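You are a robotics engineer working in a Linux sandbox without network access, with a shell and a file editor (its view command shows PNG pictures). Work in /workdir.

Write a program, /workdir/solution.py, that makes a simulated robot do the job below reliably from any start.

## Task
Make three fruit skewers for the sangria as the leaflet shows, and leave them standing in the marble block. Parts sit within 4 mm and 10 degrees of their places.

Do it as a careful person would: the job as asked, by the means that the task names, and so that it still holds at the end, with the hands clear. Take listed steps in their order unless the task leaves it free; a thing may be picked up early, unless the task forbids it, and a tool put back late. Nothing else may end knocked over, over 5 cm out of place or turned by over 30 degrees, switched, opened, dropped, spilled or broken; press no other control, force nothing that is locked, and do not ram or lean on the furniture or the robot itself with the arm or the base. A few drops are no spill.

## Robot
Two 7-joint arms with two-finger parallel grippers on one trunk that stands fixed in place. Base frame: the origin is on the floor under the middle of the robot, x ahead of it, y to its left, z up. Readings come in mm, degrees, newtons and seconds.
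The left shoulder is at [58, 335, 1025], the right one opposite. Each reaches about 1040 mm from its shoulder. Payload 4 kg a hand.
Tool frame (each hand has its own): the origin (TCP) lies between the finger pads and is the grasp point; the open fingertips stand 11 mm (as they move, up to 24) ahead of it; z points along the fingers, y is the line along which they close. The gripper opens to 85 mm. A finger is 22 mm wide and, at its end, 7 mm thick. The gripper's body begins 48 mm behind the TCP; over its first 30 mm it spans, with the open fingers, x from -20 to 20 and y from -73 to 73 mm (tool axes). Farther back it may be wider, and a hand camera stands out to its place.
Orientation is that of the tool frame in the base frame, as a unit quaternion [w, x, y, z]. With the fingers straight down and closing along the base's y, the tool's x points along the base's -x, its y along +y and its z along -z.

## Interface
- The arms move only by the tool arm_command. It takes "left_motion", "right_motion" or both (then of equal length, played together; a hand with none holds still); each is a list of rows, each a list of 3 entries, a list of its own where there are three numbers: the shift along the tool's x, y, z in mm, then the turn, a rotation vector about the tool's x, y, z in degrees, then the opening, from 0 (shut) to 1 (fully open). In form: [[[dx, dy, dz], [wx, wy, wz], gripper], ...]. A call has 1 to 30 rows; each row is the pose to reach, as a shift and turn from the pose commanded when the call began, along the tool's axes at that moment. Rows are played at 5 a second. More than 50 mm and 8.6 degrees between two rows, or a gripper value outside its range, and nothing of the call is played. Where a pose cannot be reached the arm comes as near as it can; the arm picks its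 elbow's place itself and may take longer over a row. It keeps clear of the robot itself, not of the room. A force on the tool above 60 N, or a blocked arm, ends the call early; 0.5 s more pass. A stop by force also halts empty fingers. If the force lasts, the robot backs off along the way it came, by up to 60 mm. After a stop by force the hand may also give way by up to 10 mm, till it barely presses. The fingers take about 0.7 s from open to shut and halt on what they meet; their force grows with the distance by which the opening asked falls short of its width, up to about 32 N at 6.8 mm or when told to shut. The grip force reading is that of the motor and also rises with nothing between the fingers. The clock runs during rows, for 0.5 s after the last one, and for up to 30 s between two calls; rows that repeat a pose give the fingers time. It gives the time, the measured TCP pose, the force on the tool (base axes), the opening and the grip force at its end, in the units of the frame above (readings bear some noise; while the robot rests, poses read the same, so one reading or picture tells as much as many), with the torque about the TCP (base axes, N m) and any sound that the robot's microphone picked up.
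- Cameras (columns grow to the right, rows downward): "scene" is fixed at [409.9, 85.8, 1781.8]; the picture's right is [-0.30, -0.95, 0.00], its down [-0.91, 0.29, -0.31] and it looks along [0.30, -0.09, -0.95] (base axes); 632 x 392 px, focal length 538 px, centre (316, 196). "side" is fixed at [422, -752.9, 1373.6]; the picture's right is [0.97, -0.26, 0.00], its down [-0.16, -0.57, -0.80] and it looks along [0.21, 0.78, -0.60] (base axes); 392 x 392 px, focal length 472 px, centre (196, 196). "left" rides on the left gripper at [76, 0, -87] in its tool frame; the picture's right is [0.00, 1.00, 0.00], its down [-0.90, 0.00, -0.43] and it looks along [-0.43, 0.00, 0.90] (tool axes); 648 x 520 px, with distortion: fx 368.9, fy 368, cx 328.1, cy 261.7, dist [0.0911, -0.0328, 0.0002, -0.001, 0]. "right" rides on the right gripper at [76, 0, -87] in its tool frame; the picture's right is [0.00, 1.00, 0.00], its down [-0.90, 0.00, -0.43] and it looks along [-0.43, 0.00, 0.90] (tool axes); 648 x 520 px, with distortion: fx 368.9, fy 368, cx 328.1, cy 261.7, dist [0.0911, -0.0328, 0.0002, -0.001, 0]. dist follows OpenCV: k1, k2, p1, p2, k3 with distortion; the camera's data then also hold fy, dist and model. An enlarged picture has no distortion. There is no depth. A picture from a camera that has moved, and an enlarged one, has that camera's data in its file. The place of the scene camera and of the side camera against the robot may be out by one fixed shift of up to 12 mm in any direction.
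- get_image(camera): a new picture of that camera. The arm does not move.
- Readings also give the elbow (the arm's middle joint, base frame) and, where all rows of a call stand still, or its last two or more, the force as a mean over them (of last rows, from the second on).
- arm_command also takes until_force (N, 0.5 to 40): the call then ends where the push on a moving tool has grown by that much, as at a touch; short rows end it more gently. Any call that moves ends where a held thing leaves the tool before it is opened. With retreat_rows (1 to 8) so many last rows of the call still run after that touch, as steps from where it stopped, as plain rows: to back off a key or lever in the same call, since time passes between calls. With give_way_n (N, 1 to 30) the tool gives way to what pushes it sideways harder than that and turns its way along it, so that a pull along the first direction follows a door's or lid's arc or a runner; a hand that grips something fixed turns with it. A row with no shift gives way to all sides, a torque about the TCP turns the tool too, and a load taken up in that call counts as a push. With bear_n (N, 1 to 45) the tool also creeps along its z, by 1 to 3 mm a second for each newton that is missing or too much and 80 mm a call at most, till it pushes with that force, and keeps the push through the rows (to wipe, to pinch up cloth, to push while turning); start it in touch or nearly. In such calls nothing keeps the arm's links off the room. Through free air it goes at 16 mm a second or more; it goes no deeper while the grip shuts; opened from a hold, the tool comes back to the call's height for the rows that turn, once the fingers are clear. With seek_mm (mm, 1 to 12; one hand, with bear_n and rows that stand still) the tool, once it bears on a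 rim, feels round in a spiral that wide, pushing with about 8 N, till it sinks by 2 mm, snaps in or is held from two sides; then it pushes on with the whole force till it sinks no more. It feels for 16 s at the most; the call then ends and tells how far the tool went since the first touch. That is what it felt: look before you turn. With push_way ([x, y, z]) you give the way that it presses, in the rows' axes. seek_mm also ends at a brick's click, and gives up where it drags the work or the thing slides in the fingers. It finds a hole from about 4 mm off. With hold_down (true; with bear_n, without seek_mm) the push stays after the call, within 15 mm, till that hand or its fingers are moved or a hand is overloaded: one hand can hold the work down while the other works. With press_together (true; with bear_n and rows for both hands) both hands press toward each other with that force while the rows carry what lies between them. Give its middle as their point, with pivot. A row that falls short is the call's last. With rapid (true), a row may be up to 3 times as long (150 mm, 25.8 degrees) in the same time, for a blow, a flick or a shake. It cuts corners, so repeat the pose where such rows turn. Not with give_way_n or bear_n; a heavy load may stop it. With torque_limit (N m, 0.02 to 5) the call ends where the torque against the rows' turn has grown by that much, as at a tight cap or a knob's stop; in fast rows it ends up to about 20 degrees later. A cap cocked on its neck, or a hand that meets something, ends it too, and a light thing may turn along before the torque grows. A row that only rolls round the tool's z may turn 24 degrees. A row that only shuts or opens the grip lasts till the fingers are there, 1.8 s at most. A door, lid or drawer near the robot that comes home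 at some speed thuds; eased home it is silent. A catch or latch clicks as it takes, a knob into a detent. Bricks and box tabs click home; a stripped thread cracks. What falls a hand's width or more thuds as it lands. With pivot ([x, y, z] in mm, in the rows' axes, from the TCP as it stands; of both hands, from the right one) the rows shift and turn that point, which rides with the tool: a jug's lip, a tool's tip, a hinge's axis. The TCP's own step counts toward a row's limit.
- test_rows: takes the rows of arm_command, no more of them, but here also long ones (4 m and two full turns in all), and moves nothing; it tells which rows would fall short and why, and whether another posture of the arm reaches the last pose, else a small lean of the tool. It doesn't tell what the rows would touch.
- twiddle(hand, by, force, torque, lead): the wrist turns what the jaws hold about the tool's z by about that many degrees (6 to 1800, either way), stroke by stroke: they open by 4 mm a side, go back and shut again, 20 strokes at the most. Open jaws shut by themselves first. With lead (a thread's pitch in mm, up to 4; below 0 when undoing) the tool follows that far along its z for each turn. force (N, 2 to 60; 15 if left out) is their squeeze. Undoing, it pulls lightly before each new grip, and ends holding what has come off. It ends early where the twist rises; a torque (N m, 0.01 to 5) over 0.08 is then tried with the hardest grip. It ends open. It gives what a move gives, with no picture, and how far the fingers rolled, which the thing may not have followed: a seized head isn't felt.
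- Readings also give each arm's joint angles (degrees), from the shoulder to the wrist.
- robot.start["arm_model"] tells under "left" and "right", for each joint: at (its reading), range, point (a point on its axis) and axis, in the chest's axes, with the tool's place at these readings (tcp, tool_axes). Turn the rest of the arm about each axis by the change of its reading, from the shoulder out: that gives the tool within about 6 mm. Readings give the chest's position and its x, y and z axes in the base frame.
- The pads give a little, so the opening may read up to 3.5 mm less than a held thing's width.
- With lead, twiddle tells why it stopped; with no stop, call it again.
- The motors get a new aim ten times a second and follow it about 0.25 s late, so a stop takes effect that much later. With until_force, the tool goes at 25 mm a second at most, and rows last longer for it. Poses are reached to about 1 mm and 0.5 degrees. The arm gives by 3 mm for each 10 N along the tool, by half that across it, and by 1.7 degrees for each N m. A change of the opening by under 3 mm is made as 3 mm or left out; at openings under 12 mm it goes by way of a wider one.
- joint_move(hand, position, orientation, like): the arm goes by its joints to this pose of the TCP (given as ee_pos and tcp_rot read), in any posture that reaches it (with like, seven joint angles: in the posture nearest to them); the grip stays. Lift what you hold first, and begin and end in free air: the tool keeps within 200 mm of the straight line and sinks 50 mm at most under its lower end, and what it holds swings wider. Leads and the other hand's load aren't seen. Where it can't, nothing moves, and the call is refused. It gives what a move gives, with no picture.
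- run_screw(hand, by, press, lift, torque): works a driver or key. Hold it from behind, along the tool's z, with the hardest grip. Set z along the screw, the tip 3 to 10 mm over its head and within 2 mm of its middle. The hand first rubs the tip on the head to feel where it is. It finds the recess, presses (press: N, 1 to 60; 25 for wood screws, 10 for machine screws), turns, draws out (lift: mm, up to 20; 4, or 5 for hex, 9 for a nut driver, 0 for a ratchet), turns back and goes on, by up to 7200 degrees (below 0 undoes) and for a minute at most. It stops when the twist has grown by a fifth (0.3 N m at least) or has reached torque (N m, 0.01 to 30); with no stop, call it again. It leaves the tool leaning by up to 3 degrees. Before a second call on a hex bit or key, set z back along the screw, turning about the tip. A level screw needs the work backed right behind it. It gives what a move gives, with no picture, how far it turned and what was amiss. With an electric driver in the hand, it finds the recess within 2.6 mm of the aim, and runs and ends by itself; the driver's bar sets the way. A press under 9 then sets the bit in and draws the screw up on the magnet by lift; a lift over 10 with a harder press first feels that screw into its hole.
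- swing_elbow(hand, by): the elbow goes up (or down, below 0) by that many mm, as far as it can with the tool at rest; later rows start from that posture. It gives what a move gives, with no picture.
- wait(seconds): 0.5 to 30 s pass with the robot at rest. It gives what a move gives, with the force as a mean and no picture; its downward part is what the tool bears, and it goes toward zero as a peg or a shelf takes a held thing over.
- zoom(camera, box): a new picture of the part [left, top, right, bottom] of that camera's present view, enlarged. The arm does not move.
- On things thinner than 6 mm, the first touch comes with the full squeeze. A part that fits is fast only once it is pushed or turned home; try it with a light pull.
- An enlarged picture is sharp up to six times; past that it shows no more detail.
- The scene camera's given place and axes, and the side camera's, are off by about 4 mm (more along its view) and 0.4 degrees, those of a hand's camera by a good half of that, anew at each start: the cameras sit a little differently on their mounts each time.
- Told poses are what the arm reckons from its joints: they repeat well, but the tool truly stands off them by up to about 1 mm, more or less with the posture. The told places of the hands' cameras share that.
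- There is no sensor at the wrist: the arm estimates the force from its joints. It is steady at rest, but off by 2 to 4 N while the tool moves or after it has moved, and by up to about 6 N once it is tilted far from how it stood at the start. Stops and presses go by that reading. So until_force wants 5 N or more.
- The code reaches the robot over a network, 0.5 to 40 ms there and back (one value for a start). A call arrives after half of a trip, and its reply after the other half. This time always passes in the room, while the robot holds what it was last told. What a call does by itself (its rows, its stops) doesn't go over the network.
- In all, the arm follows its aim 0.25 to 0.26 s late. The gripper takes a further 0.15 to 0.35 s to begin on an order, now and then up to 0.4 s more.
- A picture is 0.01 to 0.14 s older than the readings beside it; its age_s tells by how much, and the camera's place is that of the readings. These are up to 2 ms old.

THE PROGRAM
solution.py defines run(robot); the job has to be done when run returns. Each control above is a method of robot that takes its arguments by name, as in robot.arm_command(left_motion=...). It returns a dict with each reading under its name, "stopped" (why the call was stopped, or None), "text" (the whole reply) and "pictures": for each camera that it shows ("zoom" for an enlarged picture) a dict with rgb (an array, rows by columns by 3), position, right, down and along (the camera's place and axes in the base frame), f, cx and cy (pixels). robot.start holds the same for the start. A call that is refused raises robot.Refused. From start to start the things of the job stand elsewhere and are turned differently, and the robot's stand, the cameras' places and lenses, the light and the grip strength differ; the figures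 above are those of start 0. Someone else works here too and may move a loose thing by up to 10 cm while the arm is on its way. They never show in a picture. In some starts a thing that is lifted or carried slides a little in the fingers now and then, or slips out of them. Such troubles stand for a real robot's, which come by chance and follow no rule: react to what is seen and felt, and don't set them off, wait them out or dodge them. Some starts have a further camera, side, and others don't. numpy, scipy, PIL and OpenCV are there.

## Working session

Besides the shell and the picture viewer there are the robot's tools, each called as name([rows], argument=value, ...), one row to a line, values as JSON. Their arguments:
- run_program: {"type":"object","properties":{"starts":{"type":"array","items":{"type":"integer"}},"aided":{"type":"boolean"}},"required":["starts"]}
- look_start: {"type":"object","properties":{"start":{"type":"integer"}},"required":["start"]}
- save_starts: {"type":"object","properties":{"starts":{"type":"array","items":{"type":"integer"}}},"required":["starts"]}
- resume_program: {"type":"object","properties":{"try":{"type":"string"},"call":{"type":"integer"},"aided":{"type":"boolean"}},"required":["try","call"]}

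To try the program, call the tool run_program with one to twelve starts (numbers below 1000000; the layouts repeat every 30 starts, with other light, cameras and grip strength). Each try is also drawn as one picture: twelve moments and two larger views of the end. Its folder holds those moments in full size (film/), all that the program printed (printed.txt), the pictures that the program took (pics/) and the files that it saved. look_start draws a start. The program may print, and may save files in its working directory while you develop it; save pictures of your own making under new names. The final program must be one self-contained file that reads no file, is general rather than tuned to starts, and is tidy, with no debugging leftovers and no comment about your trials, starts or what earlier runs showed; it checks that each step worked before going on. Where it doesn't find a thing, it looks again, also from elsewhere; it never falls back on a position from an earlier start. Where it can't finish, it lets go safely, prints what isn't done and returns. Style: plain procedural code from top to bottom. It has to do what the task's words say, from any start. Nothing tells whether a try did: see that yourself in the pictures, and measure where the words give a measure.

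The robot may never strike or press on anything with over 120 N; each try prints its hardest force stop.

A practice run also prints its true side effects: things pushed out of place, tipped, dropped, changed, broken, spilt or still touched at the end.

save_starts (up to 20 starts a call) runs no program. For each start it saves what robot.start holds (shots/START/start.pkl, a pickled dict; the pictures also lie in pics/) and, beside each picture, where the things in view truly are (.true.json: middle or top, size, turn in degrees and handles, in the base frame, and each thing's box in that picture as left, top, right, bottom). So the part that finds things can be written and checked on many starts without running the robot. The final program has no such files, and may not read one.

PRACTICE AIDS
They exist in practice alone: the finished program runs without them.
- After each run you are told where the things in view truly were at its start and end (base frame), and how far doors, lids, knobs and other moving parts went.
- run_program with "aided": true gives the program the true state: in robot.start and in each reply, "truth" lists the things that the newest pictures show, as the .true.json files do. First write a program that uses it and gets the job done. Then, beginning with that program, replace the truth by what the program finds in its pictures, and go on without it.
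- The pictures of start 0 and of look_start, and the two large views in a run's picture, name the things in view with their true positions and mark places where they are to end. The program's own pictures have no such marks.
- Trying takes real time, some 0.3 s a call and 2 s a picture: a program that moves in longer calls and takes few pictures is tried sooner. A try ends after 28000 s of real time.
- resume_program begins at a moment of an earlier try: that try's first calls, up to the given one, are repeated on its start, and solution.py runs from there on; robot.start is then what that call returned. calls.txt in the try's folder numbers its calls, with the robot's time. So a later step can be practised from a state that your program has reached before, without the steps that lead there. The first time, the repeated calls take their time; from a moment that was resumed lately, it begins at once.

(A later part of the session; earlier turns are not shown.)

```bash
cd /workdir; sed -n 1,480p w/main.py
```

```text
"""Make three fruit skewers as the leaflet shows and leave them standing in the marble block.

Lengths are in mm and angles in degrees. A hand's attitude is given as a yaw (the heading that it
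faces) and a tilt (how far its fingers are raised from straight down toward that heading). Every
fine move is aimed with the camera of the hand that makes it.
"""
from itertools import product
from types import SimpleNamespace as Record

import cv2
import numpy as np
from scipy.ndimage import gaussian_filter1d, maximum_filter1d
from scipy.spatial.transform import Rotation

UP = np.array([0.0, 0.0, 1.0])
SIDE = {"left": 1, "right": -1}
EASY_POSTURE = [-8, 19, 2, 96, -20, 54, 60]
CAMERA_DOWN_TILT = 25.5     # the hand's camera looks straight down
THREADING_TILT = 40         # the hand's camera looks down the bore of a held fruit

TABLE, BOARD, BLOCK_TOP = 740, 749, 778
MAP_CORNER, MAP_SIZE = np.array([500, -440]), (450, 880)    # maps of the table have one cell per mm
LEAFLET_X, LEAFLET_HALF_WIDTH = 835, 220
BLOCK_LENGTH, BLOCK_WIDTH, SOCKET_PITCH, SOCKET_WIDTH, SOCKET_DEPTH = 236, 72, 78, 17, 20
HANDLE_LENGTH, PIN_LENGTH = 60, 105

# In the leaflet's order. colour: least hue, most hue, least saturation. levels: the heights between
# which a part is about as wide as it gets. rings: the radius and height of each circle that shows when
# a fruit is seen along its bore.
PARTS = {
    "skewer": Record(width=16, height=16, colour=(33, 46, 0.25), levels=(1, 15)),
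    "orange": Record(width=54, height=12, colour=(12, 35, 0.2), levels=(3, 11),
                     rings=[(3.5, 1), (6.25, 12), (21.6, 12)]),
    "melon": Record(width=31, height=25, colour=(62, 150, 0.16), levels=(9, 16),
                    rings=[(3.5, 1), (4.15, 25), (8.95, 25), (14.75, 13)]),
    "lemon": Record(width=44, height=12, colour=(45, 62, 0.3), levels=(3, 11),
                    rings=[(3.5, 1), (5.1, 12), (17.4, 12)]),
    "strawberry": Record(width=34, height=31, colour=(-25, 15, 0.3), levels=(8, 16),
                         rings=[(3.5, 1), (4.7, 31), (6.7, 31), (16.1, 11)]),
}


class Setback(Exception):
    """A step did not go as it should."""


# ---------------------------------------------------------------- geometry

def heading(yaw):
    return np.array([np.cos(np.radians(yaw)), np.sin(np.radians(yaw)), 0.0])


def attitude(yaw, tilt):
    """The tool's axes as the columns of a matrix."""
    cos, sin = np.cos(np.radians(tilt)), np.sin(np.radians(tilt))
    return np.column_stack([cos * heading(yaw) + sin * UP, heading(yaw - 90), sin * heading(yaw) - cos * UP])


def turned(points, yaw):
    return np.asarray(points, float) @ np.array([heading(yaw), heading(yaw + 90), UP])


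def unwrapped(hand, yaw):
    """The same yaw, within the range that this hand's wrist turns through."""
    low = -180 - 20 * SIDE[hand]
    return (yaw - low) % 360 + low


def apart(a, b):
    return np.hypot(a[0] - b[0], a[1] - b[1])


def rectangle(length, width):
    return np.array([[1, 1, 0], [-1, 1, 0], [-1, -1, 0], [1, -1, 0], [1, 1, 0]]) * [length / 2, width / 2, 0]


def circle(radius, count=24):
    return radius * np.array([heading(360 * k / count) for k in range(count + 1)])


def pieces(corners, length):
    """A chain of corners, cut into straight pieces of about that length."""
    parts = []
    for a, b in zip(corners, corners[1:]):
        points = np.linspace(a, b, max(1, round(np.linalg.norm(np.subtract(b, a)) / length)) + 1)
        parts.append(np.stack([points[:-1], points[1:]], 1))
    return np.concatenate(parts)


def fingertip(opening):
    """How far the fingertips stand ahead of the TCP."""
    return np.interp(opening, [0, 32, 44, 54, 70, 85], [24, 23.6, 22, 20.4, 16.5, 11])


def finger_drop(tilt, opening):
    """How far the fingers reach below the TCP."""
    return fingertip(opening) * np.cos(np.radians(tilt)) + 11 * abs(np.sin(np.radians(tilt)))


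def socket(block, index):
    """The middle of a socket's mouth; the first is the leftmost."""
    return block.top + (1 - index) * SOCKET_PITCH * heading(block.yaw + 90)


def seat(job, hand, index, layer):
    """The point on a skewer where its fruit of that layer (from 0) rests."""
    below = sum(part.height for part in list(PARTS.values())[1:layer + 1])
    return socket(job.blocks[hand], index) + (HANDLE_LENGTH - SOCKET_DEPTH + below) * UP


# ---------------------------------------------------------------- moving

def pose(job, hand):
    w, x, y, z = job.reply[hand + "_tcp_rot"]
    return np.array(job.reply[hand + "_ee_pos"], float), Rotation.from_quat([x, y, z, w]).as_matrix()


def yaw_and_tilt(job, hand):
    axes = pose(job, hand)[1]
    yaw, tilt = np.degrees(np.arctan2([axes[0, 1], axes[2, 0]], [-axes[1, 1], -axes[2, 2]]))
    return np.array([unwrapped(hand, yaw), tilt])


def command(job, hand, rows, **options):
    """Play rows of (shift, turn). Returns whether a force that was asked for ended them."""
    motion = [[list(shift), list(turn), job.opening[hand] / 85] for shift, turn in rows]
    job.reply = job.robot.arm_command(**{hand + "_motion": motion}, **options)
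    stopped = job.reply["stopped"]
    if job.load and ("left the tool" in (stopped or "") or job.reply[hand + "_opening"] < 8):
        lost, job.load = job.load, None
        raise Setback(f"the {lost.kind} slipped out of the fingers")
    if stopped and not options:
        raise Setback(stopped)
    return bool(stopped)


def move(job, hand, position, angles=None, step=40, settle=0, **options):
    """Go straight to a position and a (yaw, tilt), by at most step mm a row. Returns whether a touch ended it."""
    job.angles[hand] = angles = job.angles[hand] if angles is None else np.array(angles, float)
    count = 30
    while count >= 30:
        (here, axes), now = pose(job, hand), yaw_and_tilt(job, hand)
        count = int(max(np.linalg.norm(position - here) / step, np.linalg.norm(angles - now) / 7.5)) + 1
        shares = np.minimum(np.arange(1, count + settle + 1)[:30] / count, 1)
        rows = [(share * (position - here) @ axes,
                 Rotation.from_matrix(axes.T @ attitude(*(now + share * (angles - now)))).as_rotvec(degrees=True))
                for share in shares]
        if command(job, hand, rows, **options):
            return True
        if (np.linalg.norm(here + shares[-1] * (position - here) - pose(job, hand)[0]) > 12
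                or np.linalg.norm(now + shares[-1] * (angles - now) - yaw_and_tilt(job, hand)) > 6):
            raise Setback("the arm fell short of a pose")
    return False


def set_opening(job, hand, opening):
    if abs(opening - job.opening[hand]) > 1:
        job.opening[hand] = min(opening, 85)
        command(job, hand, [(np.zeros(3), np.zeros(3))] * 2)


def lower(job, hand, position, expected=None, step=3, force=8):
    """Go down to a position, or till something is met; returns the height that was reached.

    The force reading is noisy, so a touch above the expected height counts only if it comes twice.
    """
    last = None
    for _ in range(6):
        touched = move(job, hand, position, step=step, until_force=force)
        height = pose(job, hand)[0][2]
        if not touched or (expected is not None and height < expected) or (last and last - height < 2):
            break
        last = height
    return height


# ---------------------------------------------------------------- keeping clear

def cells(points):
    """The (row, column) of the map cell under each point."""
    return np.clip(np.round(np.asarray(points)[..., :2] - MAP_CORNER), 0, np.subtract(MAP_SIZE, 1)).astype(np.int32)


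def raise_map(heights, outline, top):
    patch = cv2.fillConvexPoly(np.zeros_like(heights), np.ascontiguousarray(cells(outline)[:, ::-1]), float(top))
    np.maximum(heights, patch, out=heights)


def footprint(thing, margin=0):
    """The outline of a loose thing, or of a skewer's handle."""
    width = PARTS[thing.kind].width + 2 * margin
    if thing.kind == "skewer":
        return thing.at + turned(rectangle(HANDLE_LENGTH + 2 * margin, width), thing.yaw)
    return thing.at + circle(width / 2, 12)


def obstacle_maps(job, hand, but=None):
    """Maps of how high things stand on the table, with ever wider margins round them."""
    heights = job.ground.copy()
    raise_map(heights, rectangle(120, 2 * LEAFLET_HALF_WIDTH) + [LEAFLET_X + 60, 0, 0], TABLE + 80)
    raise_map(heights, rectangle(120, 2 * LEAFLET_HALF_WIDTH) + [LEAFLET_X + 85, 0, 0], TABLE + 300)
    for index, stack in enumerate(job.stacks):
        base = seat(job, hand, index, 0)
        if stack:
            raise_map(heights, base + circle(7), base[2] + PIN_LENGTH)
            raise_map(heights, base + circle(13), base[2])
        for layer, kind in enumerate(stack[1:]):
            raise_map(heights, base + circle(PARTS[kind].width / 2 + 2), seat(job, hand, index, layer + 1)[2])
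    for thing in job.things:
        if thing is not but:
            raise_map(heights, footprint(thing), thing.at[2] + PARTS[thing.kind].height)
            if thing.kind == "skewer":
                pin = rectangle(PIN_LENGTH, 5) + [(HANDLE_LENGTH + PIN_LENGTH) / 2, 0, 0]
                raise_map(heights, thing.at + turned(pin, thing.yaw), thing.at[2] + 11)
    return [cv2.dilate(heights, cv2.getStructuringElement(cv2.MORPH_ELLIPSE, (2 * margin + 1,) * 2))
            for margin in (1, 3, 6, 10)]


def hand_points(opening):
    """Points all over the hand, in its tool frame."""
    y, tip = opening / 2, fingertip(opening)
    boxes = [((-9, 9), (y, y + 7), (tip - 3, tip)), ((-11, 11), (y, y + 7), (tip - 38, tip - 3)),
             ((-7, 7), (y + 7, y + 12), (tip - 38, tip - 8)), ((-14, 14), (y + 5, y + 29), (tip - 60, tip - 42)),
             ((-20, 20), (0, 68), (-95, -52)), ((-56, 38), (0, 38), (-160, -85)), ((38, 96), (0, 14), (-116, -84)),
             ((-46, 76), (0, 46), (-260, -138))]
    half = np.concatenate([np.stack(np.meshgrid(*[
        np.linspace(low, high, int((high - low) / (5 if box[2][1] > -40 else 14)) + 2) for low, high in box
    ]), -1).reshape(-1, 3) for box in boxes])
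    return np.concatenate([half, half * [1, -1, 1]])


def room(maps, points, spare=0):
    """How many of the margins these points keep, if they are to stay spare mm above everything."""
    row, column = cells(points).T
    return sum(bool((points[:, 2] > heights[row, column] + spare).all()) for heights in maps)


def travel(job, hand, position, angles, step=40, settle=0):
    """Go to a pose: straight if that way is free, or else over what is in the way."""
    angles = np.array([unwrapped(hand, angles[0]), angles[1]])
    here, now = pose(job, hand)[0], yaw_and_tilt(job, hand)
    maps = obstacle_maps(job, hand)
    body = np.concatenate([hand_points(job.opening[hand])] + ([job.load.points] if job.load else []))
    count = int(max(np.linalg.norm(position - here) / 12, np.linalg.norm(angles - now) / 5)) + 2
    for level in (0, 850, 900, 960, 1010):
        start, end = (np.maximum(point, [-np.inf, -np.inf, level]) for point in (here, position))
        if all(room(maps, start + share * (end - start) + body @ attitude(*(now + share * (angles - now))).T, 5) == 4
               for share in np.linspace(0, 1, count)):
            break
    if start[2] > here[2]:
        move(job, hand, start, now, step)
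    if end[2] > position[2]:
        move(job, hand, end, angles, step)
    move(job, hand, position, angles, step, settle)


def park(job, hand):
    """Take a hand out of the way, and straighten the arm if its wrist has turned over."""
    position, angles = np.array([560.0, 330 * SIDE[hand], 1000]), (-40 * SIDE[hand], 20)
    travel(job, hand, position, angles)
    if np.abs(np.subtract(job.reply[hand + "_joint angles"], EASY_POSTURE)).max() > 70:
        x, y, z, w = Rotation.from_matrix(attitude(*angles)).as_quat()
        job.reply = job.robot.joint_move(hand=hand, position=list(position), orientation=[w, x, y, z],
                                         like=EASY_POSTURE)


def use(job, hand):
    """Make this hand the only one over the work."""
    twisted = np.abs(job.reply[hand + "_joint angles"][4]) > 100
    if job.hand and (job.hand != hand or twisted):
        park(job, job.hand)
    job.hand = hand


# ---------------------------------------------------------------- pictures

def project(pic, points):
    offset = np.asarray(points, float) - pic["position"]
    depth = np.maximum(offset @ pic["along"], 1.0)
    x, y = offset @ pic["right"] / depth, offset @ pic["down"] / depth
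    if pic.get("dist") is not None:
        k1, k2, p1, p2, k3 = pic["dist"]
        r2 = np.minimum(x * x + y * y, 2.0)
        gain = 1 + r2 * (k1 + r2 * (k2 + r2 * k3))
        x, y = (x * gain + 2 * p1 * x * y + p2 * (r2 + 2 * x * x),
                y * gain + 2 * p2 * x * y + p1 * (r2 + 2 * y * y))
    return np.stack([pic["cx"] + pic["f"] * x, pic["cy"] + pic.get("fy", pic["f"]) * y], -1)


def sample(image, pixels, border=cv2.BORDER_CONSTANT):
    grid = pixels.reshape(len(pixels), -1, 2).astype(np.float32)
    values = cv2.remap(image, grid, None, cv2.INTER_LINEAR, borderMode=border)
    return values.reshape(pixels.shape[:-1] + image.shape[2:])


def look(job, hand, at=None, size=None):
    """A calibrated picture from a hand's camera, or a close-up, size mm wide, of the point at."""
    camera, (position, axes) = job.cameras[hand], pose(job, hand)
    if at is None:
        pic = dict(job.robot.get_image(camera=hand)["pictures"][hand])
    else:
        lens = job.robot.start["pictures"][hand]
        right, down, depth = camera.axes @ ((at - position) @ axes - camera.place)
        half = max(54, size / 2 * lens["f"] / depth) * np.array([1, 0.8])
        middle = np.clip(lens["f"] * np.array([right, down]) / depth + [lens["cx"], lens["cy"]],
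                         half, lens["rgb"].shape[1::-1] - half)
        box = [int(n) for n in (*(middle - half), *(middle + half))]
        pic = dict(job.robot.zoom(camera=hand, box=box)["pictures"]["zoom"])
    pic["position"] = position + axes @ camera.place
    pic["right"], pic["down"], pic["along"] = camera.axes @ axes.T
    pic["rgb"] = cv2.GaussianBlur((pic["rgb"] * camera.gains).astype(np.float32), (0, 0), 0.7)
    pic["log"] = np.log(pic["rgb"] + 8)
    pic["clear"] = np.ones(pic["rgb"].shape[:2], np.float32)
    y, tip = job.reply[hand + "_opening"] / 2 - 0.5, fingertip(job.reply[hand + "_opening"]) + 1
    finger = np.array([[12, y, tip], [-12, y, tip], [12, y + 13, tip], [-20, y - 4, -50], [20, y + 50, -50]])
    for side in (1, -1):
        outline = project(pic, position + finger * [1, side, 1] @ axes.T).astype(np.int32)
        cv2.fillConvexPoly(pic["clear"], cv2.convexHull(outline), 0)
    return pic


def fit_edges(pic, image, model, start, span, strong=0.3):
    """Find the parameters, within span of start, that lay a model's edges on those of a picture.

    model(parameters) gives straight pieces of edge in space. In an image of one channel, the bright
    side is on their left. Returns the parameters and how well the edges show, from 0 to 1.
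    """
    best, span = np.array(start, float), np.array(span, float)
    blur = max(1.0, pic["f"] / 700)
    count = 17 if len(best) > 3 else 35
    steps = np.stack(np.meshgrid(*[np.linspace(-1, 1, count)] * len(best)), -1).reshape(-1, len(best))
    for _ in range(4):
        ends = project(pic, model(best))
        along = ends[:, 1] - ends[:, 0]
        normal = along[:, ::-1] * [1, -1] / np.linalg.norm(along, axis=1, keepdims=True)
        rates = span[:, None] * [((project(pic, model(best + 0.01 * unit)) - ends).mean(1) * normal).sum(1) / 0.01
                                 for unit in np.eye(len(best))]
        reach = np.abs(rates).sum(0)
        offsets = np.arange(-reach.max() - 4 * blur, reach.max() + 4 * blur, 0.25)
        lines = ends[:, :1] + np.linspace(0.05, 0.95, 10)[:, None] * along[:, None]
        pixels = lines[:, None] + offsets[:, None, None] * normal[:, None, None]
        profiles = sample(image, pixels, cv2.BORDER_REPLICATE).mean(2)
        slopes = gaussian_filter1d(profiles, 4 * blur, axis=1, order=1) * 10 * blur
        votes = np.tanh((np.linalg.norm(slopes, axis=2) if slopes.ndim == 3 else np.maximum(slopes, 0)) / strong)
        scores = sum(np.interp(steps @ rate, offsets, maximum_filter1d(vote, 2 * int(2 * far / count) + 1))
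                     for rate, vote, far in zip(rates.T, votes, reach)) / len(votes)
        best += steps[np.argmax(scores - 1e-3 * (steps ** 2).sum(1))] * span
        span *= 0.3
    return best, scores.max()


def told_camera(job, hand):
    """A hand's camera in its tool frame, as the robot tells it at the start."""
    pic, (position, axes) = job.robot.start["pictures"][hand], pose(job, hand)
    view = np.array([pic["right"], pic["down"], pic["along"]])
    return Record(place=(pic["position"] - position) @ axes, axes=view @ axes, gains=np.ones(3), calibrated=False)


def calibrate(job, hand):
    """Find how the camera sits on its mount from the open fingers, and its white from the board below."""
    camera, pic = job.cameras[hand], look(job, hand)
    position, axes = pose(job, hand)
    y = job.reply[hand + "_opening"] / 2
    finger = np.concatenate([pieces([[11, y + 6.5, 5], [11, y + 6.5, -5]], 5),
                             pieces([[9, y + 1, 11], [9, y + 6, 11]], 2.5),
                             pieces([[-6, y - 0.1, 11], [6, y - 0.1, 11]], 6),
                             pieces([[-11, y + 0.1, -22], [-11, y + 0.1, 2]], 8)])
    edges = position + np.concatenate([finger, finger[:, ::-1] * [1, -1, 1]]) @ axes.T
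    view = camera.axes @ axes.T
    error, quality = fit_edges(pic, pic["log"][..., 0], lambda shift: edges - shift @ view, (0, 0, 0), (7, 7, 12))
    if quality < 0.6:
        raise Setback(f"the {hand} camera does not show the fingers well")
    pixels = pic["rgb"].reshape(-1, 3)
    white = np.median(pixels[pixels.min(1) >= np.percentile(pixels.min(1), 88)], axis=0)
    camera.place, camera.gains, camera.calibrated = camera.place + error @ camera.axes, white.mean() / white, True


# ---------------------------------------------------------------- finding things

def top_view(pic, heights):
    """The picture as a map of the table, for things at these heights; black where it is hidden or seen too slantwise."""
    x, y = np.indices(MAP_SIZE) + MAP_CORNER[:, None, None]
    pixels = project(pic, np.stack([x, y, np.broadcast_to(heights, MAP_SIZE)], -1))
    near = apart((x, y), pic["position"]) < 110 + 0.8 * (pic["position"][2] - TABLE)
    return sample(pic["rgb"] * pic["clear"][..., None], pixels) * near[..., None]


def white_mask(rgb):
    _, saturation, value = cv2.split(cv2.cvtColor(rgb, cv2.COLOR_RGB2HSV))
    return (saturation < 0.2) & (value > 0.25 * np.percentile(value, 99))


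def colour_mask(rgb, kind, on_white=False):
    hue, saturation, value = cv2.split(cv2.cvtColor(rgb, cv2.COLOR_RGB2HSV))
    low, high, least = PARTS[kind].colour
    mask = ((hue - low) % 360 < high - low) & (saturation > least) & (value > 12)
    if kind == "orange" and mask.any():     # the table has the same hue, but is duller and darker
        chroma = saturation * value
        mask &= on_white | (saturation > 0.78) | (chroma > 1.7 * np.median(chroma[mask]))
    return mask


def match_shape(mask, outline, yaws, least):
    """Where in a map's mask this outline is filled and has a free rim: (score, place, yaw), best first."""
    size = int(np.linalg.norm(outline, axis=1).max()) + 6
    best, best_yaw = np.zeros(MAP_SIZE, np.float32), np.zeros(MAP_SIZE)
    for yaw in yaws:
        corners = np.round(16 * (turned(outline, yaw)[:, 1::-1] + size)).astype(np.int32)
        inside = cv2.fillConvexPoly(np.zeros((2 * size + 1,) * 2, np.float32), corners, 1, shift=4)
        rim = cv2.dilate(inside, cv2.getStructuringElement(cv2.MORPH_ELLIPSE, (11, 11))) - inside
        kernel = inside / inside.sum() - rim / rim.sum()
        score = cv2.filter2D(mask.astype(np.float32), -1, kernel, borderType=cv2.BORDER_CONSTANT)
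        best_yaw[score > best] = yaw
        best = np.maximum(best, score)
    found = []
    while best.max() > least and len(found) < 8:
        cell = np.unravel_index(best.argmax(), MAP_SIZE)
        found.append((best[cell], np.append(MAP_CORNER + cell, 0.0), best_yaw[cell]))
        taken = cells(found[-1][1] + 1.6 * turned(outline, best_yaw[cell]))
        cv2.fillConvexPoly(best, np.ascontiguousarray(taken[:, ::-1]), 0)
    return found


def fit_block(pic, block):
    """The block as this picture shows it, given about where it is; None if it is not there."""
    outline = pieces(rectangle(BLOCK_WIDTH, BLOCK_LENGTH), 24)
    outward = turned((outline[:, 1] - outline[:, 0]), block.yaw - 90)
    facing = ((pic["position"] - block.top - turned(outline[:, 0], block.yaw)) * outward).sum(1) > 0
    outline[facing, :, 2] = TABLE - BLOCK_TOP       # a side that shows is outlined by its foot
    mouths = [pieces(rectangle(SOCKET_WIDTH, SOCKET_WIDTH)[::-1] + [0, k * SOCKET_PITCH, -0.5], 8.5) for k in (1, 0, -1)]
    edges = np.concatenate([outline] + mouths)
    found, quality = fit_edges(pic, pic["log"][..., 2], lambda p: p[:3] + turned(edges, p[3]),
                               (*block.top, block.yaw), (10, 10, 8, 3))
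    return Record(top=found[:3], yaw=found[3]) if quality > 0.35 else None


def find_block(pic):
    mask = white_mask(top_view(pic, BLOCK_TOP))
    for _, place, yaw in match_shape(mask, rectangle(BLOCK_WIDTH + 2, BLOCK_LENGTH), range(-60, 61, 3), 0.4):
        block = fit_block(pic, Record(top=place + BLOCK_TOP * UP, yaw=yaw))
        if block and block.top[0] < LEAFLET_X:
            return block
    return None


def find_board(pic):
    """The corners of the board below the camera."""
    mask = white_mask(top_view(pic, BOARD)).astype(np.uint8)
    mask[LEAFLET_X - MAP_CORNER[0] - 5:] = 0
    mask = cv2.morphologyEx(mask, cv2.MORPH_OPEN, np.ones((7, 7), np.uint8))
    outlines = cv2.findContours(mask, cv2.RETR_EXTERNAL, cv2.CHAIN_APPROX_SIMPLE)[0]
    if not outlines:
        raise Setback("no board is seen")
    return cv2.boxPoints(cv2.minAreaRect(max(outlines, key=cv2.contourArea)))[:, ::-1] + MAP_CORNER


def pin_direction(view, place, yaw):
    """The heading of the pin that leaves a handle lying along yaw; None if it has none."""
    turns = np.tile(np.arange(-8, 8.1, 0.5), 2)
    yaws = yaw + turns + np.repeat([0, 180], len(turns) // 2)
    lines = np.array([place + np.arange(34, 120, 2)[:, None] * heading(turn) for turn in yaws])
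    odds = np.where(view.any(axis=2), colour_mask(view, "skewer"), 0.3).astype(np.float32)
    scores = sample(cv2.GaussianBlur(odds, (0, 0), 1.5), (lines[..., :2] - MAP_CORNER)[..., ::-1]).mean(1)
    scores -= 0.002 * np.abs(turns)
    return yaws[scores.argmax()] if scores.max() > 0.25 else None


def behind_stack(job, hand, pic, point):
    """Whether the camera sees this point through or close by a skewer that stands in the block."""
    heights = np.arange(BLOCK_TOP + 25, BLOCK_TOP + 135, 5)
    ray = point + np.outer((heights - point[2]) / (pic["position"][2] - point[2]), pic["position"] - point)
    return any(stack and apart(ray.T, socket(job.blocks[hand], index)).min() < 20
               for index, stack in enumerate(job.stacks))


def detect(job, hand, pic):
    """The loose things that a picture shows, wholly or in part."""
    matches = []
    for kind, part in PARTS.items():
        mask = np.all([colour_mask(top_view(pic, job.ground + level), kind, job.ground > TABLE)
```

```bash
cd /workdir; sed -n 481,1000p w/main.py
```

```text
                       for level in part.levels], axis=0)
        if kind == "skewer":
            view = top_view(pic, job.ground + part.height / 2)
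            handles = match_shape(mask, rectangle(HANDLE_LENGTH, part.width), range(0, 180, 5), 0.5)
            matches += [(score, kind, place, pin_direction(view, place, yaw)) for score, place, yaw in handles]
        else:
            mask = cv2.morphologyEx(mask.astype(np.uint8), cv2.MORPH_CLOSE, np.ones((5, 5), np.uint8))
            discs = match_shape(mask, circle(part.width / 2 - 1), [0], 0.45)
            matches += [(score, kind, place, yaw) for score, place, yaw in discs]
    found = []
    for _, kind, place, yaw in sorted(matches, key=lambda match: -match[0]):
        place[2] = job.ground[tuple(cells(place))]
        on_leaflet = place[0] > LEAFLET_X - 10 and abs(place[1]) < LEAFLET_HALF_WIDTH + 60
        taken = any(apart(place, other.at) < PARTS[other.kind].width / 2 + 4 for other in found)
        if yaw is not None and not (on_leaflet or taken or behind_stack(job, hand, pic, place)):
            found.append(Record(kind=kind, at=place, yaw=yaw))
    return found


def scan(job, hand, pic):
    """Bring the list of loose things up to date with what this picture shows."""
    def in_view(thing):
        return seen[tuple(cells(footprint(thing, 2)).T)].mean() > 0.9 and not behind_stack(job, hand, pic, thing.at)

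    def among(thing, others, distance):
        return any(other.kind == thing.kind and apart(other.at, thing.at) < distance for other in others)

    seen = np.all([top_view(pic, job.ground + level).any(axis=2) for level in (1, 15)], axis=0)
    found = detect(job, hand, pic)
    plain = [thing for thing in found if in_view(thing)]
    things = plain + [thing for thing in job.things if not in_view(thing) and not among(thing, plain, 25)]
    job.things = things + [thing for thing in found if not among(thing, things, 35)]


def survey(job, shift=(0, 0, 0)):
    """Look over the whole table with both hands: the boards, the block and all loose things."""
    pictures, ground = [], np.full(MAP_SIZE, TABLE, np.float32)
    for hand in SIDE:
        use(job, hand)
        set_opening(job, hand, 85)
        travel(job, hand, np.add([630, 275 * SIDE[hand], 1000], shift), (0, CAMERA_DOWN_TILT), settle=2)
        if not job.cameras[hand].calibrated:
            calibrate(job, hand)
        pictures.append((hand, look(job, hand)))
        raise_map(ground, find_board(pictures[-1][1]), BOARD)
        travel(job, hand, np.add([640, 0, 960], shift), (0, CAMERA_DOWN_TILT), settle=2)
        pictures.append((hand, look(job, hand)))
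        block = find_block(pictures[-1][1])
        if not block:
            raise Setback("the block is not seen")
        job.blocks[hand] = block
        raise_map(ground, block.top + turned(rectangle(BLOCK_WIDTH, BLOCK_LENGTH), block.yaw), BLOCK_TOP)
    job.ground, job.things = ground, []
    for hand, pic in pictures[1::2] + pictures[::2]:
        scan(job, hand, pic)


def fit_handle(pic, foot, yaw, span, sunk=False):
    """The foot of an upright handle that is seen from behind and above; None if it doesn't show."""
    half, top = PARTS["skewer"].width / 2 - 0.2, HANDLE_LENGTH - 0.2
    side = [pieces([[0, -half, top], [6, -half, top]], 6), pieces([[half, 1 - half, top], [half, -3.8, top]], 1)]
    if not sunk:
        side += [pieces([[-half, 0, 0.2], [-half, 2 - half, 0.2]], 2), pieces([[-half, -half, 3], [-half, -half, 15]], 6)]
    edges = np.concatenate(side + [part[:, ::-1] * [1, -1, 1] for part in side])
    hue, saturation, _ = cv2.split(cv2.cvtColor(pic["rgb"], cv2.COLOR_RGB2HSV))
    bamboo = np.interp(hue, [28, 35, 50, 60], [0, 1, 1, 0]) * np.interp(saturation, [0.25, 0.42], [0, 1])
    shift, quality = fit_edges(pic, bamboo, lambda shift: foot + turned(edges + shift, yaw), (0, 0, 0), span, 0.7)
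    return foot + turned(shift, yaw) if quality > 0.4 else None


def fit_pin(pic, tip, yaw):
    """The tip of a standing pin that is seen from behind and above; None if it doesn't show."""
    side = pieces([[1.1, 0, 0], [0.95, 0.55, 0], [0.4, 1, 0], [0.7, 2.4, -10], [0, 2.5, -15], [0, 2.5, -30]], 4)
    edges = turned(np.concatenate([side, side * [1, -1, 1]]), yaw)
    shift, quality = fit_edges(pic, pic["log"], lambda shift: tip + edges + [*shift, 0], (0, 0), (8, 8))
    return tip + [*shift, 0] if quality > 0.72 else None


def find_tip(pic, near, radius):
    """The tip of a pin in a fruit's shade, which shows as a dark dot; None if there is none within radius of near."""
    offsets = np.moveaxis(np.mgrid[-radius - 2:radius + 2:0.1, -radius - 2:radius + 2:0.1], 0, -1)
    places = near + np.pad(offsets, ((0, 0), (0, 0), (0, 1)))
    view = cv2.GaussianBlur(sample(pic["log"][..., 0], project(pic, places), cv2.BORDER_REPLICATE), (0, 0), 2)
    rim = np.sort([np.roll(view, np.round(step[:2]).astype(int), (0, 1)) for step in circle(14, 12)[1:]], axis=0)
    core = np.max([np.roll(view, np.round(step[:2]).astype(int), (0, 1)) for step in circle(4, 6)[1:]], axis=0)
    scores = (rim[:6].mean(0) - core) * (np.linalg.norm(offsets, axis=2) < radius)
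    return places[np.unravel_index(scores.argmax(), scores.shape)] if scores.max() > 0.15 else None


def fit_bore(pic, kind, foot):
    """The lower end of the bore of an upright fruit that is seen from above; None if it doesn't show."""
    edges = np.concatenate([pieces(circle(radius) + height * UP, 99) for radius, height in PARTS[kind].rings])
    found, quality = fit_edges(pic, pic["log"], lambda place: place + edges, foot, (7, 4, 10))
    return found if quality > 0.4 else None


# ---------------------------------------------------------------- picking up

def grasp_of(thing, hand, yaw, tilt, spare):
    """The pose in which the pads, opened spare mm wider than a thing, hold it just above the ground."""
    part = PARTS[thing.kind]
    point = thing.at + (15 * heading(thing.yaw) if thing.kind == "skewer" else 0)
    lean, waist = np.radians(max(abs(tilt), 1)), min(8 + part.height / 8, 12)
    pad_middle = (min(waist / np.tan(lean), 22 * np.cos(lean)) - waist * np.tan(lean)) / 2
    ahead = np.copysign(1, tilt) * (fingertip(part.width) * np.sin(lean) - 11 * np.cos(lean) + pad_middle)
    position = point - ahead * heading(yaw) + (finger_drop(tilt, part.width) + 1) * UP
    return Record(thing=thing, hand=hand, angles=np.array([unwrapped(hand, yaw), tilt]), position=position,
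                  opening=part.width + spare)


def strain(grasp):
    """How awkward a grasp is for the arm."""
    side = SIDE[grasp.hand]
    fingers = attitude(*grasp.angles)[:, 2]
    reach = np.linalg.norm(grasp.position + 40 * UP - 310 * fingers - [60, 335 * side, 1025])
    return (0.5 * max(0, reach - 710) ** 2 + 2 * max(0, 380 - reach) + 4 * max(0, grasp.angles[0] * side - 130)
            + 0.3 * max(0, -side * (grasp.position - 310 * fingers)[1]))


def alike(grasp, other, degrees, distance):
    return (grasp.hand == other.hand and np.linalg.norm(grasp.angles - other.angles) < degrees
            and apart(grasp.thing.at, other.thing.at) < distance)


def choose_grasp(job, kind, last=None):
    """The easiest grasp, with room for the hand, on any loose thing of this kind; the last one while it will do."""
    options = []
    for thing in [thing for thing in job.things if thing.kind == kind]:
        maps = obstacle_maps(job, job.hand, but=thing)
        for (hand, side), spare in product(SIDE.items(), (14, 6)):
            body = hand_points(PARTS[kind].width + spare)
            if kind == "skewer":        # the one nearest to the block goes first, before pins stand there
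                ways = [(thing.yaw, tilt, abs(tilt + 22) - thing.at[0] / 5) for tilt in (-28, -22, -16, -10)]
            else:
                ways = [(yaw, THREADING_TILT, abs(yaw + 50 * side) / 5 - thing.at[1] / 20) for yaw in range(-180, 180, 10)]
            for yaw, tilt, cost in ways:
                grasp = grasp_of(thing, hand, yaw, tilt, spare)
                cost += strain(grasp) + 2 * (14 - spare)
                cost += (400, 60, 20, 5, 0)[room(maps, grasp.position + body @ attitude(yaw, tilt).T, -1)]
                cost += 80 * sum(alike(grasp, failed, 25, 15) for failed in job.failed)
                options.append((cost - 20 * bool(last and alike(grasp, last, 5, 15)), grasp))
    if not options:
        raise Setback(f"no loose {kind} is seen")
    return min(options, key=lambda option: option[0])[1]


def reach_for(job, kind):
    """Bring the open fingers round a thing of this kind, following it if it has been moved."""
    grasp = None
    for _ in range(8):
        planned = choose_grasp(job, kind, grasp)
        hand = planned.hand
        use(job, hand)
        job.opening[hand] = planned.opening
        job.failed.append(planned)
        travel(job, hand, planned.position + 55 * UP, planned.angles, settle=2)
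        job.failed.pop()
        scan(job, hand, look(job, hand))
        grasp = choose_grasp(job, kind, planned)
        if not alike(grasp, planned, 5, 7):
            continue
        job.opening[hand] = grasp.opening
        job.failed.append(grasp)
        move(job, hand, grasp.position + 42 * UP, grasp.angles, settle=1)
        lower(job, hand, grasp.position + 8 * UP, step=5)
        height = lower(job, hand, grasp.position - 9 * UP, grasp.position[2] + 4, step=2)
        if height < grasp.position[2] + 6:
            job.failed.pop()
            grasp.ground = height - finger_drop(grasp.angles[1], grasp.opening)
            grasp.position[2] += grasp.ground - grasp.thing.at[2]
            move(job, hand, grasp.position, settle=1)
            scan(job, hand, look(job, hand))
            for thing in job.things:
                if thing.kind == kind and apart(thing.at, grasp.thing.at) < 4:
                    grasp.thing = thing
                    return grasp
        move(job, hand, pose(job, hand)[0] + 55 * UP, step=20)
    raise Setback(f"the fingers did not get round a {kind}")


def pick(job, kind):
    """Take a loose thing of this kind and lift it a little."""
    grasp = reach_for(job, kind)
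    hand, thing, part = grasp.hand, grasp.thing, PARTS[kind]
    set_opening(job, hand, 0)
    if not part.width - 7 < job.reply[hand + "_opening"] < part.width + 2:
        job.failed.append(grasp)
        set_opening(job, hand, grasp.opening)
        raise Setback(f"the fingers did not close on the {kind}")
    position, axes = pose(job, hand)
    foot = np.append(thing.at[:2], grasp.ground)
    if kind == "skewer":
        foot += part.width / 2 * UP - HANDLE_LENGTH / 2 * heading(grasp.angles[0])
        points = foot - 8 * UP + np.outer(np.arange(0, HANDLE_LENGTH + PIN_LENGTH, 5), heading(grasp.angles[0]))
    else:
        points = foot + circle(part.width / 2)
    job.things.remove(thing)
    job.load = Record(kind=kind, foot=(foot - position) @ axes * [1, 0, 1], points=(points - position) @ axes,
                      angles=grasp.angles)
    move(job, hand, position + 42 * UP, step=15)


# ---------------------------------------------------------------- putting together

def holding_at(job, foot, angles):
    """Where the TCP has to be for the foot of the held thing to be at that point."""
    return foot - attitude(*angles) @ job.load.foot


def held_foot(job):
    """Where the foot of the held thing is reckoned to be."""
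    position, axes = pose(job, job.hand)
    return position + axes @ job.load.foot


def note_foot(job, foot):
    """Keep how the held thing sits in the fingers, given where a picture shows its foot."""
    if foot is None:
        raise Setback(f"the {job.load.kind} does not sit in the fingers as it should")
    position, axes = pose(job, job.hand)
    job.load.foot = (foot - position) @ axes


def aim_at_socket(job, mouth, yaw):
    """Look at the held handle and the socket below it; returns where the socket's mouth is."""
    pic = look(job, job.hand, held_foot(job) + 36 * UP, 80)
    note_foot(job, fit_handle(pic, held_foot(job), yaw, (4, 2, 20)))
    half = SOCKET_WIDTH / 2
    rim = turned(np.concatenate([pieces([[3 - half, -half, 0], [0.5 - half, -half, 0]], 1.2),
                                 pieces([[-half, 2 - half, 0], [-half, half - 2, 0]], 3),
                                 pieces([[0.5 - half, half, 0], [3 - half, half, 0]], 1.2)]) - 0.8 * UP, yaw)
    shift, quality = fit_edges(pic, pic["log"][..., 2], lambda shift: mouth + rim + [*shift, 0], (0, 0), (5, 5))
    return mouth + [*shift, 0] if quality > 0.6 else mouth


def handle_is_in(job, mouth, yaw):
    """Whether the held handle stands deep in the socket, also if it has slid in the fingers."""
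    foot = held_foot(job)
    if foot[2] > mouth[2] - SOCKET_DEPTH + 4:
        foot = fit_handle(look(job, job.hand, foot + 36 * UP, 80), foot - 8 * UP, yaw, (0.1, 2, 16), sunk=True)
    return foot is not None and foot[2] < mouth[2] - SOCKET_DEPTH / 2


def stand_skewer(job, index):
    """Turn the held skewer upright and let its handle down into a socket."""
    hand, block = job.hand, job.blocks[job.hand]
    angles = (block.yaw, job.load.angles[1] + 90)
    front = block.top - 135 * heading(block.yaw) + SIDE[hand] * SOCKET_PITCH / 2 * heading(block.yaw + 90)
    travel(job, hand, holding_at(job, front + 28 * UP, angles), angles, step=25, settle=2)
    block = fit_block(look(job, hand), block)
    if not block:
        raise Setback("the block is not where it was")
    mouth, angles = socket(block, index), (block.yaw, angles[1])
    move(job, hand, holding_at(job, mouth + 28 * UP - 60 * heading(block.yaw), angles), angles, step=25)
    move(job, hand, holding_at(job, mouth + 24 * UP, angles), step=25, settle=2)
    for attempt in range(3):
        mouth = aim_at_socket(job, mouth, block.yaw)
        lower(job, hand, holding_at(job, mouth + 9 * UP, angles), step=5)
        if not handle_is_in(job, mouth, block.yaw):
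            mouth = aim_at_socket(job, mouth, block.yaw)
            at_mouth = holding_at(job, mouth, angles)
            lower(job, hand, at_mouth + 4 * UP)
            lower(job, hand, at_mouth - (SOCKET_DEPTH + 6) * UP, at_mouth[2] - SOCKET_DEPTH + 4, step=2)
        if attempt and not handle_is_in(job, mouth, block.yaw):
            command(job, hand, [(np.zeros(3), np.zeros(3))] * 3, bear_n=8, seek_mm=3,
                    push_way=list(-UP @ pose(job, hand)[1]))
        if handle_is_in(job, mouth, block.yaw):
            return let_go(job, hand)
        move(job, hand, pose(job, hand)[0] + 22 * UP, step=10, settle=2)
    raise Setback("the handle does not go into the socket")


def look_down_bore(job):
    """Find how the held fruit sits in the fingers; returns the picture."""
    pic = look(job, job.hand, held_foot(job), 1.2 * PARTS[job.load.kind].width + 16)
    note_foot(job, fit_bore(pic, job.load.kind, held_foot(job)))
    return pic


def aim_at_pin(job, tip, angles):
    """Bring the held fruit's bore over a pin's tip, looking through it; returns where the tip is."""
    for _ in range(4):
        move(job, job.hand, holding_at(job, tip + 10 * UP, angles), step=20, settle=2)
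        pic = look_down_bore(job)
        foot = held_foot(job)
        sight = foot - pic["position"]
        seen = find_tip(pic, foot + sight * (tip[2] - foot[2]) / sight[2], 2.8)
        tip = tip if seen is None else seen
        if apart(tip, foot) < 1.5:
            break
    return tip


def thread_fruit(job, index):
    """Carry the held fruit to a skewer, low over the table, and slide it down the pin."""
    hand, block = job.hand, job.blocks[job.hand]
    angles, ahead = (block.yaw, THREADING_TILT), heading(block.yaw)
    rest = seat(job, hand, index, len(job.stacks[index]) - 1)
    tip = seat(job, hand, index, 0) + PIN_LENGTH * UP
    here = pose(job, hand)[0]
    front = holding_at(job, tip - 115 * ahead, angles)
    if here[0] > front[0]:
        travel(job, hand, np.array([front[0], *here[1:]]), job.load.angles, step=25)
    travel(job, hand, np.array([*front[:2], here[2]]), angles, step=25)
    move(job, hand, front + 12 * UP, step=25)
    for back in (58, 68, 50):
        move(job, hand, holding_at(job, tip + 12 * UP - back * ahead, angles), step=25, settle=2)
        seen = fit_pin(look(job, hand, tip - 10 * UP, 40), tip, block.yaw)
        if seen is not None:
            break
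    else:
        raise Setback("the pin is not where it should be")
    tip = seen
    look_down_bore(job)
    for _ in range(3):
        tip = aim_at_pin(job, tip, angles)
        at_tip = holding_at(job, tip, angles)
        lower(job, hand, at_tip + 5 * UP)
        if lower(job, hand, at_tip - 16 * UP, step=2, force=6) < at_tip[2] - 12:
            seated = holding_at(job, np.append(tip[:2], rest[2]), angles)
            lower(job, hand, seated + 8 * UP, step=5)
            if lower(job, hand, seated - 9 * UP, seated[2] + 5, step=2, force=6) > seated[2] - 6:
                return let_go(job, hand)
        move(job, hand, np.append(pose(job, hand)[0][:2], at_tip[2] + 10), step=10)
    raise Setback(f"the {job.load.kind} does not go onto the pin")


def let_go(job, hand):
    """Open the fingers and draw them back from a skewer in the block."""
    kind, job.load = job.load.kind, None
    position, axes = pose(job, hand)
    move(job, hand, position + 0.5 * UP)
    set_opening(job, hand, PARTS[kind].width + 14)
    move(job, hand, position - 55 * axes[:, 2] + 10 * UP, step=15)


def in_place(job, kind, index):
    """Look whether a skewer, or a fruit on it, is where it belongs."""
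    hand, part, layer = job.hand, PARTS[kind], len(job.stacks[index]) - 1
    yaw = job.blocks[hand].yaw
    rest = seat(job, hand, index, max(layer, 0))
    travel(job, hand, rest + 40 * UP - 105 * heading(yaw), (yaw, 55), settle=1)
    if kind == "skewer":
        points = rest + turned([[-8, y, z] for y in (-3, 0, 3) for z in range(-32, -4, 4)], yaw)
    else:
        radius, height = (0.3 * part.width, part.height) if part.height < 20 else (0.45 * part.width, 0.6 * part.height)
        points = rest + height * UP + turned(circle(radius)[8:17], yaw)
    pic = look(job, hand)
    return sample(colour_mask(pic["rgb"], kind).astype(np.float32), project(pic, points)).mean() > 0.5


def put_down(job, hand):
    """Lay the held thing on a free spot of the table in front of the block."""
    load = job.load
    angles = (90 * SIDE[hand] if load.kind == "skewer" else -50 * SIDE[hand], load.angles[1])
    maps = obstacle_maps(job, hand)
    body = np.concatenate([hand_points(PARTS[load.kind].width + 14), load.points]) @ attitude(*angles).T
    spots = [np.array([x, y * SIDE[hand], TABLE - body[:, 2].min()]) for x in (620, 590, 650, 560) for y in (0, 50, 100, -50)]
    spot = max(spots, key=lambda spot: room(maps, spot + body, -2))
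    travel(job, hand, spot + 45 * UP, angles, step=25)
    lower(job, hand, spot - 8 * UP, spot[2] + 6)
    job.load = None
    set_opening(job, hand, PARTS[load.kind].width + 14)
    move(job, hand, pose(job, hand)[0] + 55 * UP, step=20)


def recover(job):
    """After a setback: rise clear, and lay down what is still held."""
    hand = job.hand
    position = pose(job, hand)[0]
    job.angles[hand] = yaw_and_tilt(job, hand)
    move(job, hand, np.append(position[:2], max(position[2], 860)), step=20)
    if job.load:
        put_down(job, hand)


def add_part(job, kind, index):
    """Put one part in its place, with a fresh look and another try after each setback."""
    job.failed = []
    for attempt in range(6):
        try:
            if attempt:
                recover(job)
                if in_place(job, kind, index):
                    return True
                survey(job, (-25 * (attempt % 3 - 1), 0, 0))
            pick(job, kind)
            (stand_skewer if kind == "skewer" else thread_fruit)(job, index)
            if in_place(job, kind, index):
                return True
            print(f"The {kind} is not seen in its place.")
        except (Setback, job.robot.Refused) as setback:
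            print(f"Setback with the {kind} for socket {index + 1}: {setback}.")
    return False


def run(robot):
    job = Record(robot=robot, reply=robot.start, hand=None, load=None, things=[], failed=[], stacks=[[], [], []],
                 opening={hand: 85 for hand in SIDE}, ground=np.full(MAP_SIZE, BLOCK_TOP, np.float32))
    job.cameras = {hand: told_camera(job, hand) for hand in SIDE}
    job.angles = {hand: yaw_and_tilt(job, hand) for hand in SIDE}
    job.blocks = {hand: Record(top=np.zeros(3), yaw=0) for hand in SIDE}
    park(job, "right")
    survey(job)
    for step, kind in enumerate(PARTS):
        for index, stack in enumerate(job.stacks):
            if len(stack) == step and add_part(job, kind, index):
                stack.append(kind)
    recover(job)
    park(job, job.hand)
    for index, stack in enumerate(job.stacks):
        missing = list(PARTS)[len(stack):]
        print(f"Skewer {index + 1}: " + ("not done, it lacks " + ", ".join(missing) if missing else "done"))
```

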